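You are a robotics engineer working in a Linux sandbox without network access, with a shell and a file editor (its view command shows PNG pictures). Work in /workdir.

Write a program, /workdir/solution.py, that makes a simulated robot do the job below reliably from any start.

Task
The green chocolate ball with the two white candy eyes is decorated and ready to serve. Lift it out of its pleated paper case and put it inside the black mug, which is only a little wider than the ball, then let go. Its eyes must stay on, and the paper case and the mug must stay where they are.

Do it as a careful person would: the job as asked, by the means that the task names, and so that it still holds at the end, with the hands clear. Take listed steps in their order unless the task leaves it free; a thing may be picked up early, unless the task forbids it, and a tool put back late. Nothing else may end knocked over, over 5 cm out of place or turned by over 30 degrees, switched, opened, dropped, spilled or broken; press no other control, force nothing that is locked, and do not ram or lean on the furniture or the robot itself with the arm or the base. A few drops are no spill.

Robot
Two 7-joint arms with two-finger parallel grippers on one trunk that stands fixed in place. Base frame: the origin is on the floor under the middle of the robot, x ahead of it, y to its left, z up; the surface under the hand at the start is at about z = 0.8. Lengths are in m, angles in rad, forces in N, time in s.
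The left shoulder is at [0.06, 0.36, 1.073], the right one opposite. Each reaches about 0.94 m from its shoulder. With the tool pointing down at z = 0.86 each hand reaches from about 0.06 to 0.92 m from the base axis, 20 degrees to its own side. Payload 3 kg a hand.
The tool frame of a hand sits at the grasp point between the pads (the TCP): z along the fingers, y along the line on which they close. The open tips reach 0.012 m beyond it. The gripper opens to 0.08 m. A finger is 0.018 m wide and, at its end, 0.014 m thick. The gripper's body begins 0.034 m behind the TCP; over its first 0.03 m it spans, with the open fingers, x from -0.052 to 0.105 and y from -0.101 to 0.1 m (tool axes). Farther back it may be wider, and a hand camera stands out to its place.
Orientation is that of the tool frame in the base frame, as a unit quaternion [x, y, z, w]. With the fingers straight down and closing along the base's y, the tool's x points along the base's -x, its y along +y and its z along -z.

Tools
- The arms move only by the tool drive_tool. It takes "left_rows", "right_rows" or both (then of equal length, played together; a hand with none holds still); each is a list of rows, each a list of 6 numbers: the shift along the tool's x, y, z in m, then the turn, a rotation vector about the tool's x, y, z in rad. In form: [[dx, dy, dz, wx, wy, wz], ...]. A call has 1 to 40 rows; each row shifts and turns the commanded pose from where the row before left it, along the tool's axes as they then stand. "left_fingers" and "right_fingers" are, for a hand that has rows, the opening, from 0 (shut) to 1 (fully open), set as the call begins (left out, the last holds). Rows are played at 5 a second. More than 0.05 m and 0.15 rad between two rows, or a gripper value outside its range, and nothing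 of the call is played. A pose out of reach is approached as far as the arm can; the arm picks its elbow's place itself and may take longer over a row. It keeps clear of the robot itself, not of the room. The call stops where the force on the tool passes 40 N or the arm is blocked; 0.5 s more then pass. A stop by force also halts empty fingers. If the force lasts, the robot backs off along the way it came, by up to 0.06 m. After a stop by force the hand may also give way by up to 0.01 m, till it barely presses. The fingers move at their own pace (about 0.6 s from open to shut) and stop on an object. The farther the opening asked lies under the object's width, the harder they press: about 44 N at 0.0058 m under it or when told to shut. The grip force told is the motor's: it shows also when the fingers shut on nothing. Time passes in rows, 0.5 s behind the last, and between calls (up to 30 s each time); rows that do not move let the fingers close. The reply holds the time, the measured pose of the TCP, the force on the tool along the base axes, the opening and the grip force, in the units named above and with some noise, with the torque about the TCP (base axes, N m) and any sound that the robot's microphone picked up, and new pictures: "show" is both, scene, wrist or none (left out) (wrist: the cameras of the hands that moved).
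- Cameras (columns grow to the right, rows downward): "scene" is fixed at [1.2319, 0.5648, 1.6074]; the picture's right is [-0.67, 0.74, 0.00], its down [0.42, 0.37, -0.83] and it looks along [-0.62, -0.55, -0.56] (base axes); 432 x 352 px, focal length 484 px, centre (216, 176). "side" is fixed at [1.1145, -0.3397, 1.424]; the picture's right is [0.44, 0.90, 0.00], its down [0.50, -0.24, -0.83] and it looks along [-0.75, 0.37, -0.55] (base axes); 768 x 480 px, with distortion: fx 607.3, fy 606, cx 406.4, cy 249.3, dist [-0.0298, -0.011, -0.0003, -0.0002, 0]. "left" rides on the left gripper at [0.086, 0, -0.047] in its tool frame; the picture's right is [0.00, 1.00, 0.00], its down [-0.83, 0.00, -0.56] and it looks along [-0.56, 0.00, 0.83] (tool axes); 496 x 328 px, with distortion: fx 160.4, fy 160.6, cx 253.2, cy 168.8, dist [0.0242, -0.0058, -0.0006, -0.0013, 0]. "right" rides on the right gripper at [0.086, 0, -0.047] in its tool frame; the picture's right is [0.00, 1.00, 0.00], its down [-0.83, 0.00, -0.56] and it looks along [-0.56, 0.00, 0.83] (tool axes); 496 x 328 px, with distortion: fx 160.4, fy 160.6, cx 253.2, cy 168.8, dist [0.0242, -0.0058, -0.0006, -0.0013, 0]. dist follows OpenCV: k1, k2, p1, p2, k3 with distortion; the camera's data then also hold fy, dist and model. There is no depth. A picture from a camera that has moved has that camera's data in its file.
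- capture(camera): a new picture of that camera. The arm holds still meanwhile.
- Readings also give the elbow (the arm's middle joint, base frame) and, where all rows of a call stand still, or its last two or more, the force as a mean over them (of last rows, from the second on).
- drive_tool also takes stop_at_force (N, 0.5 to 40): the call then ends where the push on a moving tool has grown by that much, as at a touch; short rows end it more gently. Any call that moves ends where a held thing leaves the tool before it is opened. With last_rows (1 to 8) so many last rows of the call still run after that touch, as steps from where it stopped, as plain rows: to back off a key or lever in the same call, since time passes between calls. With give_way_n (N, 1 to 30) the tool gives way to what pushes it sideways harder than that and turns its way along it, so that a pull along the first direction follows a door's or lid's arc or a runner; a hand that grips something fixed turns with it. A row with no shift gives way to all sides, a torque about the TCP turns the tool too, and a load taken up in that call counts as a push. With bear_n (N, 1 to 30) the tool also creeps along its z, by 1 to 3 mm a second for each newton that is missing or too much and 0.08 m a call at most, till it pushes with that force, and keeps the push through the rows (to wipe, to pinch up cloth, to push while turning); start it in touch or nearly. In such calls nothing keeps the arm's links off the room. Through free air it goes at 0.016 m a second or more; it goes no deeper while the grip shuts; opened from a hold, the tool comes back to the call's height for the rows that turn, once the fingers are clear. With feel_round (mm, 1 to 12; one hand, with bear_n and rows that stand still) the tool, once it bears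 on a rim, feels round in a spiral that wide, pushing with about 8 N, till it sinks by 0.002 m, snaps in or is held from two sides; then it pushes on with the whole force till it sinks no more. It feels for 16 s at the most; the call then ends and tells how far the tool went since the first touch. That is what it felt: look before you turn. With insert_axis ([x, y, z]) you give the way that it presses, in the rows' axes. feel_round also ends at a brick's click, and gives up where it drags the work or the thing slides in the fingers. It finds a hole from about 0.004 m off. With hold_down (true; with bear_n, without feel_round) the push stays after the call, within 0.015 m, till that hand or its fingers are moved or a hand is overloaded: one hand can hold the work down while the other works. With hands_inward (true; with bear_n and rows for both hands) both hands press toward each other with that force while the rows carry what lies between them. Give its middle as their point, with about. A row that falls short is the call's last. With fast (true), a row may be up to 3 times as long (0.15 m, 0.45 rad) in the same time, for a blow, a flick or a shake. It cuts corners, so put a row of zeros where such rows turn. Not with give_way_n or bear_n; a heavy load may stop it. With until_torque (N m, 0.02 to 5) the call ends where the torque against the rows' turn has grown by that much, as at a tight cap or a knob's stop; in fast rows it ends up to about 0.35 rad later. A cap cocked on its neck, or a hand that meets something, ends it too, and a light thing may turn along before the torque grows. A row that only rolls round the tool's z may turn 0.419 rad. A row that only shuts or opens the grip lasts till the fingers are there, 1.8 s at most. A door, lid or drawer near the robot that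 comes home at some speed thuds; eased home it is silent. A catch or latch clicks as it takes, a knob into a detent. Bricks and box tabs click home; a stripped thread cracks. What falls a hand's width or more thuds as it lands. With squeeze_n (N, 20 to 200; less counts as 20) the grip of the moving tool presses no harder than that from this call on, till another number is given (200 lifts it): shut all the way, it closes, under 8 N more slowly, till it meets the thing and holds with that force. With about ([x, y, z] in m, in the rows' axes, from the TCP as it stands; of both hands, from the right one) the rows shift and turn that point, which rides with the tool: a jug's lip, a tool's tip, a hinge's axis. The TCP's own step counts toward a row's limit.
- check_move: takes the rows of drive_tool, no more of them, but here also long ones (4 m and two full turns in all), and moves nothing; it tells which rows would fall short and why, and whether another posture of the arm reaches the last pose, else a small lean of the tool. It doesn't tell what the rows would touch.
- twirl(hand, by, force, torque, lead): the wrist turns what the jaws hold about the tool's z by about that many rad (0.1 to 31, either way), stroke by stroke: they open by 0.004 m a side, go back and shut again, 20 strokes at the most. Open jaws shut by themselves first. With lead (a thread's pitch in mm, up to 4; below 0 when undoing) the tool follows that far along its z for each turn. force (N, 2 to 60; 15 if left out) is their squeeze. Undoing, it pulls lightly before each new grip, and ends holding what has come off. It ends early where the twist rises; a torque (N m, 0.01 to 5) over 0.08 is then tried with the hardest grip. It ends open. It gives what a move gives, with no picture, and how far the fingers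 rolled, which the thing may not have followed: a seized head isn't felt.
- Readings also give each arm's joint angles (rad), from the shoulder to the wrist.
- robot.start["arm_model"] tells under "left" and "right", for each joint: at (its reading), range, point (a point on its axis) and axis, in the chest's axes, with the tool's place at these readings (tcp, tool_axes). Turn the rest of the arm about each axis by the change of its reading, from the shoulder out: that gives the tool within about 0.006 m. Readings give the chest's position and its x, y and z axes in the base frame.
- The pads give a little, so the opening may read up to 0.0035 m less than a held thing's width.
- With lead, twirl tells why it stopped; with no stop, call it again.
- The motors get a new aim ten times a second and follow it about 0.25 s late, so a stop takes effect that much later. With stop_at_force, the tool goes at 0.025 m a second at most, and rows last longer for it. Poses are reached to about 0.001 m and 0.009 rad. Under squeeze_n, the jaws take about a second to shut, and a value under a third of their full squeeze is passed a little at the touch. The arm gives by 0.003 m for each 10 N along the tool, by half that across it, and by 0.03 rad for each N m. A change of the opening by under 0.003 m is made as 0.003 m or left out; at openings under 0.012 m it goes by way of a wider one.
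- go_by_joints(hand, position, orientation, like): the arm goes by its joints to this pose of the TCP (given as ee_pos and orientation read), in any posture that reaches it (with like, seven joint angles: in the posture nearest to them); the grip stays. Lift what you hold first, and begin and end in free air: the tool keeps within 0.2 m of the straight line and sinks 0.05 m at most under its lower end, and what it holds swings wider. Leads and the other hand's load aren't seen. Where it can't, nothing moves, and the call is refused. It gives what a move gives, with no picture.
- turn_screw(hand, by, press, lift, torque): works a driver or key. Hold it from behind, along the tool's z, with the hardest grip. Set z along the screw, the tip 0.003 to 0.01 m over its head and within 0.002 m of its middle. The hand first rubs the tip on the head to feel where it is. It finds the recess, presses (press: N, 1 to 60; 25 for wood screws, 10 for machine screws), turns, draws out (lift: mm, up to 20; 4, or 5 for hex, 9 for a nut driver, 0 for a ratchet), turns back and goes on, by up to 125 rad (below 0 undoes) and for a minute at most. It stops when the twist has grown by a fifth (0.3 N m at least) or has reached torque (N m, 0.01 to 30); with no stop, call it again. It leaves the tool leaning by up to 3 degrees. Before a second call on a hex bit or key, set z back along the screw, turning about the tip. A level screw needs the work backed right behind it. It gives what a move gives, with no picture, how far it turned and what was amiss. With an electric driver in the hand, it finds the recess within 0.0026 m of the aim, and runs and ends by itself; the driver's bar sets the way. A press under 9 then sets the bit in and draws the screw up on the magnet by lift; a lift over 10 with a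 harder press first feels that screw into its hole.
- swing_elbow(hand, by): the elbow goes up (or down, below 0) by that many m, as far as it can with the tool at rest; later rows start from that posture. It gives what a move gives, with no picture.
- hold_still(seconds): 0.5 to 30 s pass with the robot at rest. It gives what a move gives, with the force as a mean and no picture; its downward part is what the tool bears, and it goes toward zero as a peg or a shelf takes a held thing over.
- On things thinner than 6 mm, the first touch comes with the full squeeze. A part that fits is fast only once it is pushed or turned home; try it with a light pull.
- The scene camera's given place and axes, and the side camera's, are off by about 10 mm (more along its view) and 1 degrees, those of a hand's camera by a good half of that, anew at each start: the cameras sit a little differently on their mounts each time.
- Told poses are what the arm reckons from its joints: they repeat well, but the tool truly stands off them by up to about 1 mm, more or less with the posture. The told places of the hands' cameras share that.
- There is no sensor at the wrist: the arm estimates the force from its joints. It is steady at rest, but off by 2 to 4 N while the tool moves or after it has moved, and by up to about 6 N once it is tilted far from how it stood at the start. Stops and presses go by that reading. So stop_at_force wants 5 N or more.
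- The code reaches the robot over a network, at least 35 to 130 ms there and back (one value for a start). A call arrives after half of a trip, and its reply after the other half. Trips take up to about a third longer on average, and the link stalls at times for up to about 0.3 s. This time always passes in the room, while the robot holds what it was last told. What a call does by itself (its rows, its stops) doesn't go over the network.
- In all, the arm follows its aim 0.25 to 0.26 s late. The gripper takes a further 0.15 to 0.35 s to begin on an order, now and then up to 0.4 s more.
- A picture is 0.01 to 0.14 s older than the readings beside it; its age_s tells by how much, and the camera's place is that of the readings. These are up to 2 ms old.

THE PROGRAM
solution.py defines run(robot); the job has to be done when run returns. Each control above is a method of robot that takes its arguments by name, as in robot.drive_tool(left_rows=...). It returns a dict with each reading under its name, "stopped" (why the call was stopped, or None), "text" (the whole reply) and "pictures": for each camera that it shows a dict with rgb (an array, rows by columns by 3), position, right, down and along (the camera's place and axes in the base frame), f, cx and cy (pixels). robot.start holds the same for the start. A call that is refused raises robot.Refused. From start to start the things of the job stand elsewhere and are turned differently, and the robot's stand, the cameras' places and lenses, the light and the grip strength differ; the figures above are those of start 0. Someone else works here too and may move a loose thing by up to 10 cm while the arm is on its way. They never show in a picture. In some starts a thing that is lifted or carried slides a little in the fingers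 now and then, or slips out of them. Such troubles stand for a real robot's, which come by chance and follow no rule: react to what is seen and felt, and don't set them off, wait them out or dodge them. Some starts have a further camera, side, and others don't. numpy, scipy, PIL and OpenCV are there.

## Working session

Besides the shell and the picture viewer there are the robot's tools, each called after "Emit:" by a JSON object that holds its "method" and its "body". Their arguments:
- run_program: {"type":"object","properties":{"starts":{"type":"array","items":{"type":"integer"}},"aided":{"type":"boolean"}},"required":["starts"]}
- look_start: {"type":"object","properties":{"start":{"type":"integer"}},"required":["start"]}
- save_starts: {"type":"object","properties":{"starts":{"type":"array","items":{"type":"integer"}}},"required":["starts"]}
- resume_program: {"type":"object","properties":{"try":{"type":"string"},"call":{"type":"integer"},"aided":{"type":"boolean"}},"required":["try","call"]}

Start 0 reads:
clock: 0.0
left_ee_pos: [0.5244, 0.1821, 1.155]
left_orientation: [0.0, 1.0, 0.0, 0.0]
left_force: [0.0, 0.0, 0.0]
left_wrist_torque: [0.0, 0.0, 0.0]
left_opening: 0.08
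left_grasp_force: 0.1
left_joint angles: [0.255, -0.201, 0.103, 2.077, 0.021, 1.265, 0.347]
left_elbow: [0.0749, 0.347, 1.3989]
right_ee_pos: [0.6084, -0.312, 1.1298]
right_orientation: [0.0, 1.0, 0.0, 0.0]
right_force: [0.0, 0.0, 0.0]
right_wrist_torque: [0.0, 0.0, 0.0]
right_opening: 0.08
right_grasp_force: 0.1
right_joint angles: [0.091, -0.028, -0.003, 1.95, 0.0, 1.22, 0.087]
right_elbow: [0.133, -0.3541, 1.391]
chest position: [0.0001, -0.0001, 1.073]
chest axes: [[1.0, -0.0002, 0.0], [0.0002, 1.0, 0.0], [0.0, 0.0, 1.0]]
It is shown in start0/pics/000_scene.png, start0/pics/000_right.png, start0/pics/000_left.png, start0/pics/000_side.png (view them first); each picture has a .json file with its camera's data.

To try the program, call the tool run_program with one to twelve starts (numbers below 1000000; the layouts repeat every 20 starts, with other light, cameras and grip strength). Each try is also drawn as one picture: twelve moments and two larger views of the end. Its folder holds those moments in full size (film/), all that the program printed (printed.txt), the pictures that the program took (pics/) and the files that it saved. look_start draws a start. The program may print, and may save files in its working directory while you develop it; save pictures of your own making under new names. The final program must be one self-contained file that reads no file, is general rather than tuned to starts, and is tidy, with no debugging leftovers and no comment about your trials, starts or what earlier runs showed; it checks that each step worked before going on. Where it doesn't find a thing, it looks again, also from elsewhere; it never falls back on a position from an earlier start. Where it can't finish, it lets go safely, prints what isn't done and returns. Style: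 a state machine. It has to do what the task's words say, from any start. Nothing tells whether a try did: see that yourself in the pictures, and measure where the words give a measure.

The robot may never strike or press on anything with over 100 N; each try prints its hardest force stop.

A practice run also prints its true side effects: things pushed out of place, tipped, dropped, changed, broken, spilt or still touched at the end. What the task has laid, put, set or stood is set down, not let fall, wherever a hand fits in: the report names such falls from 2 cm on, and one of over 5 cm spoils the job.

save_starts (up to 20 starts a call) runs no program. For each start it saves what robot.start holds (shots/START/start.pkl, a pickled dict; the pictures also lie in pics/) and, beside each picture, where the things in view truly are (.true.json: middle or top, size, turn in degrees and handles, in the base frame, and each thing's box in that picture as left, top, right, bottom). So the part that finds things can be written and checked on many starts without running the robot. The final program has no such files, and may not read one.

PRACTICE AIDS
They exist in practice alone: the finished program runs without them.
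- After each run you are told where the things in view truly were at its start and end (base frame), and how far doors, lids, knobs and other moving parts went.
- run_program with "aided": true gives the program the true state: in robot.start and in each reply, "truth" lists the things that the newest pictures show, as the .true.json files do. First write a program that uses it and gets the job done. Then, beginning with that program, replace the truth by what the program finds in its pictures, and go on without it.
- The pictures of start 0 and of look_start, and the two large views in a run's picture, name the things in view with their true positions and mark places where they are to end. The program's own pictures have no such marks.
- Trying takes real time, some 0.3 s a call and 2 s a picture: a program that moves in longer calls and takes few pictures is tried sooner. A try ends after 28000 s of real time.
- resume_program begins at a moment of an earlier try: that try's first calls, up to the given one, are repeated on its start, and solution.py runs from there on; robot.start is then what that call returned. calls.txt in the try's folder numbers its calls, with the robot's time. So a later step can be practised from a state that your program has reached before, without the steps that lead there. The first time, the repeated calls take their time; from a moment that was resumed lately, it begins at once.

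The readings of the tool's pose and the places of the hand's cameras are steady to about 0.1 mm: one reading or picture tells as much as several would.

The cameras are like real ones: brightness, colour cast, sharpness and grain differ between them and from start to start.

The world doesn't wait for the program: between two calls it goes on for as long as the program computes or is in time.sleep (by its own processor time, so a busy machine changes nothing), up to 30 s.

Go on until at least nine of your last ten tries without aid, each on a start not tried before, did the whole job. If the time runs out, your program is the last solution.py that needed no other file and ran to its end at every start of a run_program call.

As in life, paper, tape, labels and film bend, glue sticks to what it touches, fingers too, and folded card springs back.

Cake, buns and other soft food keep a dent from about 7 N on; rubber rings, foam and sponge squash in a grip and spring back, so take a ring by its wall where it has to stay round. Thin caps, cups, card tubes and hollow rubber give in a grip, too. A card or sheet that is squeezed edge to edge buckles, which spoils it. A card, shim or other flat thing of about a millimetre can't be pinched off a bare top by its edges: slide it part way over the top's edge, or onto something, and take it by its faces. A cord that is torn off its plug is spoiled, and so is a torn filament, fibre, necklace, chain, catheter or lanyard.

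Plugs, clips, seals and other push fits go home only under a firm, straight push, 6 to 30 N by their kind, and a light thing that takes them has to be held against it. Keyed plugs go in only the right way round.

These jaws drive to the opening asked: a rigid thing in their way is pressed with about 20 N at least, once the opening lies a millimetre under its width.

```bash
cd /workdir; ls -laR . | head -50; for f in start0/pics/*.json; do echo $f; cat $f; echo; done; nproc; python3 -c "import cv2, scipy, numpy; print(cv2.__version__, scipy.__version__, numpy.__version__)"
```

```text
.:
total 16
drwxr-xr-x  4 agent agent 4096 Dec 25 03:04 .
drwxr-xr-x 22 root  root  4096 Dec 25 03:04 ..
drwxr-xr-x  2 agent agent 4096 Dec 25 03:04 pics
drwxr-xr-x  3 agent agent 4096 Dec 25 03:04 start0

./pics:
total 8
drwxr-xr-x 2 agent agent 4096 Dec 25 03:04 .
drwxr-xr-x 4 agent agent 4096 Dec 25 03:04 ..

./start0:
total 12
drwxr-xr-x 3 agent agent 4096 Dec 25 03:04 .
drwxr-xr-x 4 agent agent 4096 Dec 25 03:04 ..
drwxr-xr-x 2 agent agent 4096 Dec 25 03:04 pics

./start0/pics:
total 1276
drwxr-xr-x 2 agent agent   4096 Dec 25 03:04 .
drwxr-xr-x 3 agent agent   4096 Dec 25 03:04 ..
-rw-r--r-- 1 agent agent    273 Jan  1  1970 000_left.json
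-rw-r--r-- 1 agent agent 269412 Jan  1  1970 000_left.png
-rw-r--r-- 1 agent agent    276 Jan  1  1970 000_right.json
-rw-r--r-- 1 agent agent 260464 Jan  1  1970 000_right.png
-rw-r--r-- 1 agent agent    197 Jan  1  1970 000_scene.json
-rw-r--r-- 1 agent agent 252239 Jan  1  1970 000_scene.png
-rw-r--r-- 1 agent agent    276 Jan  1  1970 000_side.json
-rw-r--r-- 1 agent agent 493549 Jan  1  1970 000_side.png
start0/pics/000_left.json
{"position": [0.4387, 0.1823, 1.2022], "right": [-0.0, 1.0, 0.0008], "down": [0.8267, -0.0005, 0.5627], "along": [0.5627, 0.0006, -0.8267], "f": 160.4, "cx": 253.2, "cy": 168.8, "fy": 160.6, "dist": [0.0242, -0.0058, -0.0006, -0.0013, 0], "model": "radial", "age_s": 0.035}
start0/pics/000_right.json
{"position": [0.5215, -0.3121, 1.1768], "right": [0.0004, 1.0, 0.0009], "down": [0.8266, -0.0009, 0.5627], "along": [0.5627, 0.0006, -0.8266], "f": 160.4, "cx": 253.2, "cy": 168.8, "fy": 160.6, "dist": [0.0242, -0.0058, -0.0006, -0.0013, 0], "model": "radial", "age_s": 0.047}
start0/pics/000_scene.json
{"position": [1.2319, 0.5648, 1.6074], "right": [-0.668, 0.7441, 0.0], "down": [0.4164, 0.3739, -0.8287], "along": [-0.6167, -0.5536, -0.5596], "f": 483.6, "cx": 216.0, "cy": 176.0, "age_s": 0.035}
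start0/pics/000_side.json
{"position": [1.1145, -0.3397, 1.424], "right": [0.4402, 0.8979, 0.0], "down": [0.4958, -0.2431, -0.8337], "along": [-0.7486, 0.367, -0.5522], "f": 607.3, "cx": 406.4, "cy": 249.3, "fy": 606.0, "dist": [-0.0298, -0.011, -0.0003, -0.0002, 0], "model": "radial", "age_s": 0.039}
2
4.12.0 1.16.1 2.3.5
```

View /workdir/start0/pics/000_scene.png

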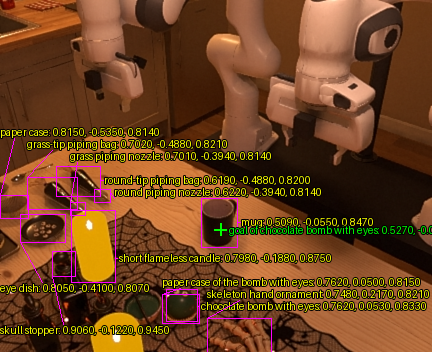

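View /workdir/start0/pics/000_side.png

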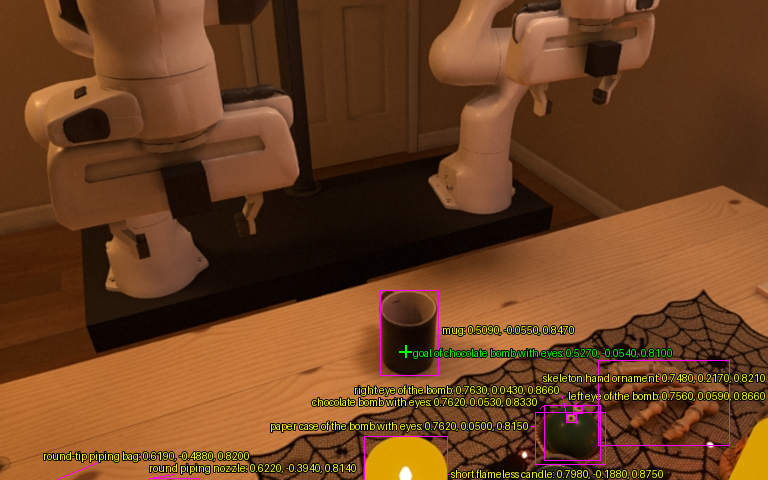

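View /workdir/start0/pics/000_left.png

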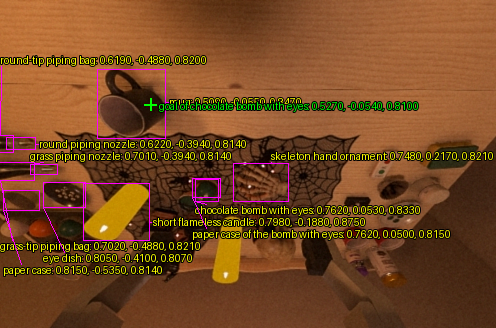

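View /workdir/start0/pics/000_right.png

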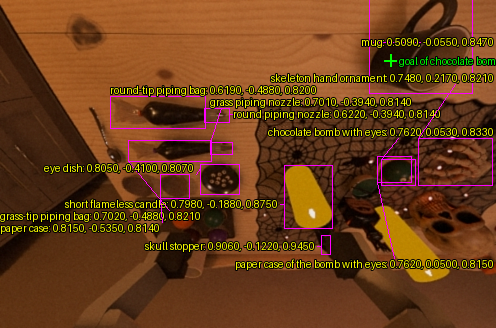

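Emit:
{"method": "save_starts", "body": {"starts": [0,1,2,3,4,5,6,7,8,9,10,11,12,13,14,15,16,17,18,19]}}

```text
shots/0: start.pkl, pics/000_scene.true.json, pics/000_right.true.json, pics/000_left.true.json, pics/000_side.true.json
shots/1: start.pkl, pics/000_scene.true.json, pics/000_right.true.json, pics/000_left.true.json, pics/000_side.true.json
shots/2: start.pkl, pics/000_scene.true.json, pics/000_right.true.json, pics/000_left.true.json, pics/000_side.true.json
shots/3: start.pkl, pics/000_scene.true.json, pics/000_right.true.json, pics/000_left.true.json, pics/000_side.true.json
shots/4: start.pkl, pics/000_scene.true.json, pics/000_right.true.json, pics/000_left.true.json, pics/000_side.true.json
shots/5: start.pkl, pics/000_scene.true.json, pics/000_right.true.json, pics/000_left.true.json, pics/000_side.true.json
shots/6: start.pkl, pics/000_scene.true.json, pics/000_right.true.json, pics/000_left.true.json, pics/000_side.true.json
shots/7: start.pkl, pics/000_scene.true.json, pics/000_right.true.json, pics/000_left.true.json, pics/000_side.true.json
shots/8: start.pkl, pics/000_scene.true.json, pics/000_right.true.json, pics/000_left.true.json, pics/000_side.true.json
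shots/9: start.pkl, pics/000_scene.true.json, pics/000_right.true.json, pics/000_left.true.json, pics/000_side.true.json
shots/10: start.pkl, pics/000_scene.true.json, pics/000_right.true.json, pics/000_left.true.json, pics/000_side.true.json
shots/11: start.pkl, pics/000_scene.true.json, pics/000_right.true.json, pics/000_left.true.json, pics/000_side.true.json
shots/12: start.pkl, pics/000_scene.true.json, pics/000_right.true.json, pics/000_left.true.json, pics/000_side.true.json
shots/13: start.pkl, pics/000_scene.true.json, pics/000_right.true.json, pics/000_left.true.json, pics/000_side.true.json
shots/14: start.pkl, pics/000_scene.true.json, pics/000_right.true.json, pics/000_left.true.json, pics/000_side.true.json
shots/15: start.pkl, pics/000_scene.true.json, pics/000_right.true.json, pics/000_left.true.json, pics/000_side.true.json
shots/16: start.pkl, pics/000_scene.true.json, pics/000_right.true.json, pics/000_left.true.json, pics/000_side.true.json
shots/17: start.pkl, pics/000_scene.true.json, pics/000_right.true.json, pics/000_left.true.json, pics/000_side.true.json
shots/18: start.pkl, pics/000_scene.true.json, pics/000_right.true.json, pics/000_left.true.json, pics/000_side.true.json
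shots/19: start.pkl, pics/000_scene.true.json, pics/000_right.true.json, pics/000_left.true.json, pics/000_side.true.json
```

```bash
cd /workdir; ls shots/0 shots/0/pics; cat shots/0/pics/000_left.true.json; echo; python3 -c "
import pickle
d=pickle.load(open('shots/0/start.pkl','rb'))
for k,v in d.items():
    if k=='pictures':
        for c,p in v.items(): print(c,{a:(b if a!='rgb' else b.shape) for a,b in p.items()})
    else: print(k,repr(v))
"
```

```text
shots/0:
pics
start.pkl

shots/0/pics:
000_left.json
000_left.png
000_left.true.json
000_right.json
000_right.png
000_right.true.json
000_scene.json
000_scene.png
000_scene.true.json
000_side.json
000_side.png
000_side.true.json
{"time_s": 0.0, "things": [{"name": "chocolate bomb with eyes", "centre": [0.762, 0.053, 0.833], "size": [0.064, 0.064, 0.064], "yaw": -90.0, "tilt": 0, "foot_top_z": [0.801, 0.866], "box": [195, 179, 218, 201]}, {"name": "mug", "centre": [0.509, -0.055, 0.847], "size": [0.116, 0.078, 0.095], "yaw": -176.0, "tilt": 0, "foot_top_z": [0.8, 0.895], "handles": [[0.456, -0.059, 0.855]], "box": [97, 69, 165, 138]}, {"name": "round piping nozzle", "centre": [0.622, -0.394, 0.814], "size": [0.029, 0.029, 0.049], "yaw": -4.0, "tilt": 89, "foot_top_z": [0.796, 0.832], "box": [6, 137, 35, 149]}, {"name": "grass piping nozzle", "centre": [0.701, -0.394, 0.814], "size": [0.029, 0.029, 0.049], "yaw": -177.0, "tilt": 90, "foot_top_z": [0.798, 0.831], "box": [30, 164, 57, 174]}, {"name": "short flameless candle", "centre": [0.798, -0.188, 0.875], "size": [0.076, 0.076, 0.15], "yaw": -50.0, "tilt": 0, "foot_top_z": [0.8, 0.95], "box": [83, 183, 149, 240]}, {"name": "round-tip piping bag", "centre": [0.619, -0.488, 0.82], "corners": [[0.621, -0.553, 0.825], [0.632, -0.42, 0.811], [0.613, -0.42, 0.815], [0.612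, -0.552, 0.83]], "top_z": 0.847, "box": [-10, 135, 13, 152]}, {"name": "grass-tip piping bag", "centre": [0.702, -0.488, 0.821], "corners": [[0.711, -0.421, 0.822], [0.692, -0.421, 0.808], [0.689, -0.536, 0.821], [0.709, -0.546, 0.827]], "top_z": 0.848, "box": [-10, 162, 34, 180]}, {"name": "left eye of the bomb", "centre": [0.756, 0.059, 0.866], "size": [0.011, 0.01, 0.004], "yaw": -79.0, "tilt": 15, "foot_top_z": [0.862, 0.87]}, {"name": "eye dish", "centre": [0.805, -0.41, 0.807], "size": [0.11, 0.11, 0.014], "yaw": -90.0, "tilt": 0, "foot_top_z": [0.8, 0.814], "box": [43, 182, 85, 207]}, {"name": "right eye of the bomb", "centre": [0.763, 0.043, 0.866], "size": [0.011, 0.01, 0.004], "yaw": -116.0, "tilt": 16, "foot_top_z": [0.862, 0.87]}, {"name": "skull stopper", "centre": [0.906, -0.122, 0.945], "size": [0.037, 0.036, 0.058], "yaw": -108.0, "tilt": 0, "foot_top_z": [0.916, 0.974]}, {"name": "skeleton hand ornament", "centre": [0.748, 0.217, 0.821], "size": [0.175, 0.135, 0.041], "yaw": -90.0, "tilt": 0, "foot_top_z": [0.8, 0.841], "box": [233, 163, 288, 201]}, {"name": "paper case of the bomb with eyes", "centre": [0.762, 0.05, 0.815], "size": [0.079, 0.079, 0.029], "yaw": -70.0, "tilt": 0, "foot_top_z": [0.8, 0.829], "box": [192, 178, 220, 197]}, {"name": "paper case", "centre": [0.815, -0.535, 0.814], "size": [0.079, 0.079, 0.029], "yaw": -90.0, "tilt": 0, "foot_top_z": [0.8, 0.829], "box": [3, 190, 39, 210]}]}
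stopped None
text 'clock: 0.0\nleft_ee_pos: [0.5244, 0.1821, 1.155]\nleft_orientation: [0.0, 1.0, 0.0, 0.0]\nleft_force: [0.0, 0.0, 0.0]\nleft_wrist_torque: [0.0, 0.0, 0.0]\nleft_opening: 0.08\nleft_grasp_force: 0.1\nleft_joint angles: [0.255, -0.201, 0.103, 2.077, 0.021, 1.265, 0.347]\nleft_elbow: [0.0749, 0.347, 1.3989]\nright_ee_pos: [0.6084, -0.312, 1.1298]\nright_orientation: [0.0, 1.0, 0.0, 0.0]\nright_force: [0.0, 0.0, 0.0]\nright_wrist_torque: [0.0, 0.0, 0.0]\nright_opening: 0.08\nright_grasp_force: 0.1\nright_joint angles: [0.091, -0.028, -0.003, 1.95, 0.0, 1.22, 0.087]\nright_elbow: [0.133, -0.3541, 1.391]\nchest position: [0.0001, -0.0001, 1.073]\nchest axes: [[1.0, -0.0002, 0.0], [0.0002, 1.0, 0.0], [0.0, 0.0, 1.0]]'
clock 0.0
left_ee_pos [0.5244, 0.1821, 1.155]
left_orientation [0.0, 1.0, 0.0, 0.0]
left_force [0.0, 0.0, 0.0]
left_wrist_torque [0.0, 0.0, 0.0]
left_opening 0.08
left_grasp_force 0.1
left_joint angles [0.255, -0.201, 0.103, 2.077, 0.021, 1.265, 0.347]
left_elbow [0.0749, 0.347, 1.3989]
right_ee_pos [0.6084, -0.312, 1.1298]
right_orientation [0.0, 1.0, 0.0, 0.0]
right_force [0.0, 0.0, 0.0]
right_wrist_torque [0.0, 0.0, 0.0]
right_opening 0.08
right_grasp_force 0.1
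right_joint angles [0.091, -0.028, -0.003, 1.95, 0.0, 1.22, 0.087]
right_elbow [0.133, -0.3541, 1.391]
chest position [0.0001, -0.0001, 1.073]
chest axes [[1.0, -0.0002, 0.0], [0.0002, 1.0, 0.0], [0.0, 0.0, 1.0]]
scene {'position': array([1.2319, 0.5648, 1.6074]), 'right': array([-0.668 ,  0.7441,  0.    ]), 'down': array([ 0.4164,  0.3739, -0.8287]), 'along': array([-0.6167, -0.5536, -0.5596]), 'f': 483.6, 'cx': 216.0, 'cy': 176.0, 'age_s': 0.035, 'rgb': (352, 432, 3)}
right {'position': array([ 0.5215, -0.3121,  1.1768]), 'right': array([4.e-04, 1.e+00, 9.e-04]), 'down': array([ 0.8266, -0.0009,  0.5627]), 'along': array([ 5.627e-01,  6.000e-04, -8.266e-01]), 'f': 160.4, 'cx': 253.2, 'cy': 168.8, 'fy': 160.6, 'dist': array([ 0.0242, -0.0058, -0.0006, -0.0013,  0.    ]), 'model': 'radial', 'age_s': 0.047, 'rgb': (328, 496, 3)}
left {'position': array([0.4387, 0.1823, 1.2022]), 'right': array([-0.e+00,  1.e+00,  8.e-04]), 'down': array([ 8.267e-01, -5.000e-04,  5.627e-01]), 'along': array([ 5.627e-01,  6.000e-04, -8.267e-01]), 'f': 160.4, 'cx': 253.2, 'cy': 168.8, 'fy': 160.6, 'dist': array([ 0.0242, -0.0058, -0.0006, -0.0013,  0.    ]), 'model': 'radial', 'age_s': 0.035, 'rgb': (328, 496, 3)}
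side {'position': array([ 1.1145, -0.3397,  1.424 ]), 'right': array([0.4402, 0.8979, 0.    ]), 'down': array([ 0.4958, -0.2431, -0.8337]), 'along': array([-0.7486,  0.367 , -0.5522]), 'f': 607.3, 'cx': 406.4, 'cy': 249.3, 'fy': 606.0, 'dist': array([-0.0298, -0.011 , -0.0003, -0.0002,  0.    ]), 'model': 'radial', 'age_s': 0.039, 'rgb': (480, 768, 3)}
arm_model {'left': {'at': [0.25429, -0.20071, 0.1028, 2.07642, 0.02147, 1.26484, 0.34802], 'range': [[-2.86234, 2.86234], [-1.72788, 1.72788], [-2.86234, 2.86234], [0.10472, 3.03687], [-2.86234, 2.86234], [-0.57596, 3.12414], [-3.64774, 2.07694]], 'point': [[0.06, 0.36, 0.0], [0.06, 0.36, 0.0], [-0.001, 0.3758, 0.3097], [0.0748, 0.3474, 0.326], [0.4417, 0.2123, 0.289], [0.4417, 0.2123, 0.289], [0.5244, 0.1822, 0.182]], 'axis': [[0.0, 0.0, -1.0], [0.2515, 0.9679, 0.0], [0.1929, -0.0501, -0.9799], [0.3474, 0.9375, 0.0204], [-0.8963, 0.3256, 0.3012], [0.3414, 0.9399, -0.0001], [0.0001, 0.0001, 1.0]], 'slides': [False, False, False, False, False, False, False], 'tcp': [0.5243, 0.1822, 0.082], 'tool_axes': [[-1.0, 0.0003, 0.0001], [0.0003, 1.0, -0.0001], [-0.0001, -0.0001, -1.0]]}, 'right': {'at': [0.09163, -0.0281, -0.00436, 1.94918, 0.00017, 1.22051, 0.08762], 'range': [[-2.86234, 2.86234], [-1.72788, 1.72788], [-2.86234, 2.86234], [0.10472, 3.03687], [-2.86234, 2.86234], [-0.57596, 3.12414], [-3.64774, 2.07694]], 'point': [[0.06, -0.36, 0.0], [0.06, -0.36, 0.0], [0.0512, -0.3608, 0.3159], [0.1333, -0.3536, 0.3182], [0.5208, -0.3197, 0.2638], [0.5208, -0.3197, 0.2638], [0.6085, -0.312, 0.1568]], 'axis': [[0.0, 0.0, 1.0], [-0.0914, 0.9958, 0.0], [-0.0279, -0.0026, 0.9996], [-0.0871, 0.9962, 0.0001], [0.9356, 0.0819, -0.3433], [-0.0871, 0.9962, 0.0002], [-0.0002, 0.0002, -1.0]], 'slides': [False, False, False, False, False, False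, False], 'tcp': [0.6085, -0.312, 0.0568], 'tool_axes': [[-1.0, 0.0004, 0.0002], [0.0004, 1.0, 0.0002], [-0.0002, 0.0002, -1.0]]}}
```

```bash
cd /workdir; cat > tab.py <<'E'
import pickle, json, glob, numpy as np
for s in range(20):
    d=pickle.load(open(f'shots/{s}/start.pkl','rb'))
    T={}
    for f in glob.glob(f'shots/{s}/pics/*.true.json'):
        for t in json.load(open(f))['things']: T[t['name']]=t
    b=T.get('chocolate bomb with eyes'); m=T.get('mug'); c=T.get('paper case of the bomb with eyes')
    print(s, list(d['pictures']), 'L',d['left_ee_pos'],'R',d['right_ee_pos'], d['chest position'])
    print('   ball',b['centre'],b['size'],b['yaw'],b['tilt'],'mug',m['centre'],m['size'],m['yaw'],m.get('handles'),m['foot_top_z'])
    print('   case',c['centre'],c['size'],c['foot_top_z'],'eyes',[ (np.round(np.array(T[k]['centre'])-b['centre'],3).tolist()) for k in T if 'eye of' in k])
    print('   others',[(k,T[k]['centre'][:2],T[k].get('foot_top_z',[0,0])[1]) for k in T if 'candle' in k or 'skele' in k or 'skull' in k])
print(set(k for k in T))
E
python3 tab.py
```

```text
0 ['scene', 'right', 'left', 'side'] L [0.5244, 0.1821, 1.155] R [0.6084, -0.312, 1.1298] [0.0001, -0.0001, 1.073]
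   ball [0.762, 0.053, 0.833] [0.064, 0.064, 0.064] -90.0 0 mug [0.509, -0.055, 0.847] [0.116, 0.078, 0.095] -176.0 [[0.456, -0.059, 0.855]] [0.8, 0.895]
   case [0.762, 0.05, 0.815] [0.079, 0.079, 0.029] [0.8, 0.829] eyes [[-0.006, 0.006, 0.033], [0.001, -0.01, 0.033]]
   others [('short flameless candle', [0.798, -0.188], 0.95), ('skull stopper', [0.906, -0.122], 0.974), ('skeleton hand ornament', [0.748, 0.217], 0.841)]
1 ['scene', 'right', 'left', 'side'] L [0.6293, 0.2992, 1.1745] R [0.6154, -0.2481, 1.1757] [0.0001, 0.0001, 1.0728]
   ball [0.811, 0.053, 0.833] [0.064, 0.064, 0.064] -90.0 0 mug [0.551, 0.01, 0.847] [0.116, 0.078, 0.095] -8.0 [[0.604, 0.003, 0.855]] [0.8, 0.895]Traceback (most recent call last):
  File "/workdir/tab.py", line 10, in <module>
    print('   case',c['centre'],c['size'],c['foot_top_z'],'eyes',[ (np.round(np.array(T[k]['centre'])-b['centre'],3).tolist()) for k in T if 'eye of' in k])
                    ~^^^^^^^^^^
TypeError: 'NoneType' object is not subscriptable
```

```bash
cd /workdir; mkdir -p v; cat > mont.py <<'E'
import pickle, numpy as np, cv2
for cam in ['left','right','scene','side']:
    ims=[]
    for s in range(20):
        d=pickle.load(open(f'shots/{s}/start.pkl','rb'))
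        p=d['pictures'].get(cam)
        if p is None: continue
        im=cv2.resize(p['rgb'][:,:,::-1],(496,328)).copy()
        cv2.putText(im,f"{s} {p['rgb'].shape} f{p['f']}",(5,20),0,0.6,(255,255,255),1)
        ims.append(im)
    while len(ims)%4: ims.append(np.zeros_like(ims[0]))
    cv2.imwrite(f'v/m_{cam}.png',np.vstack([np.hstack(ims[i:i+4]) for i in range(0,len(ims),4)]))
E
python3 mont.py
```

```text
(no output)
```

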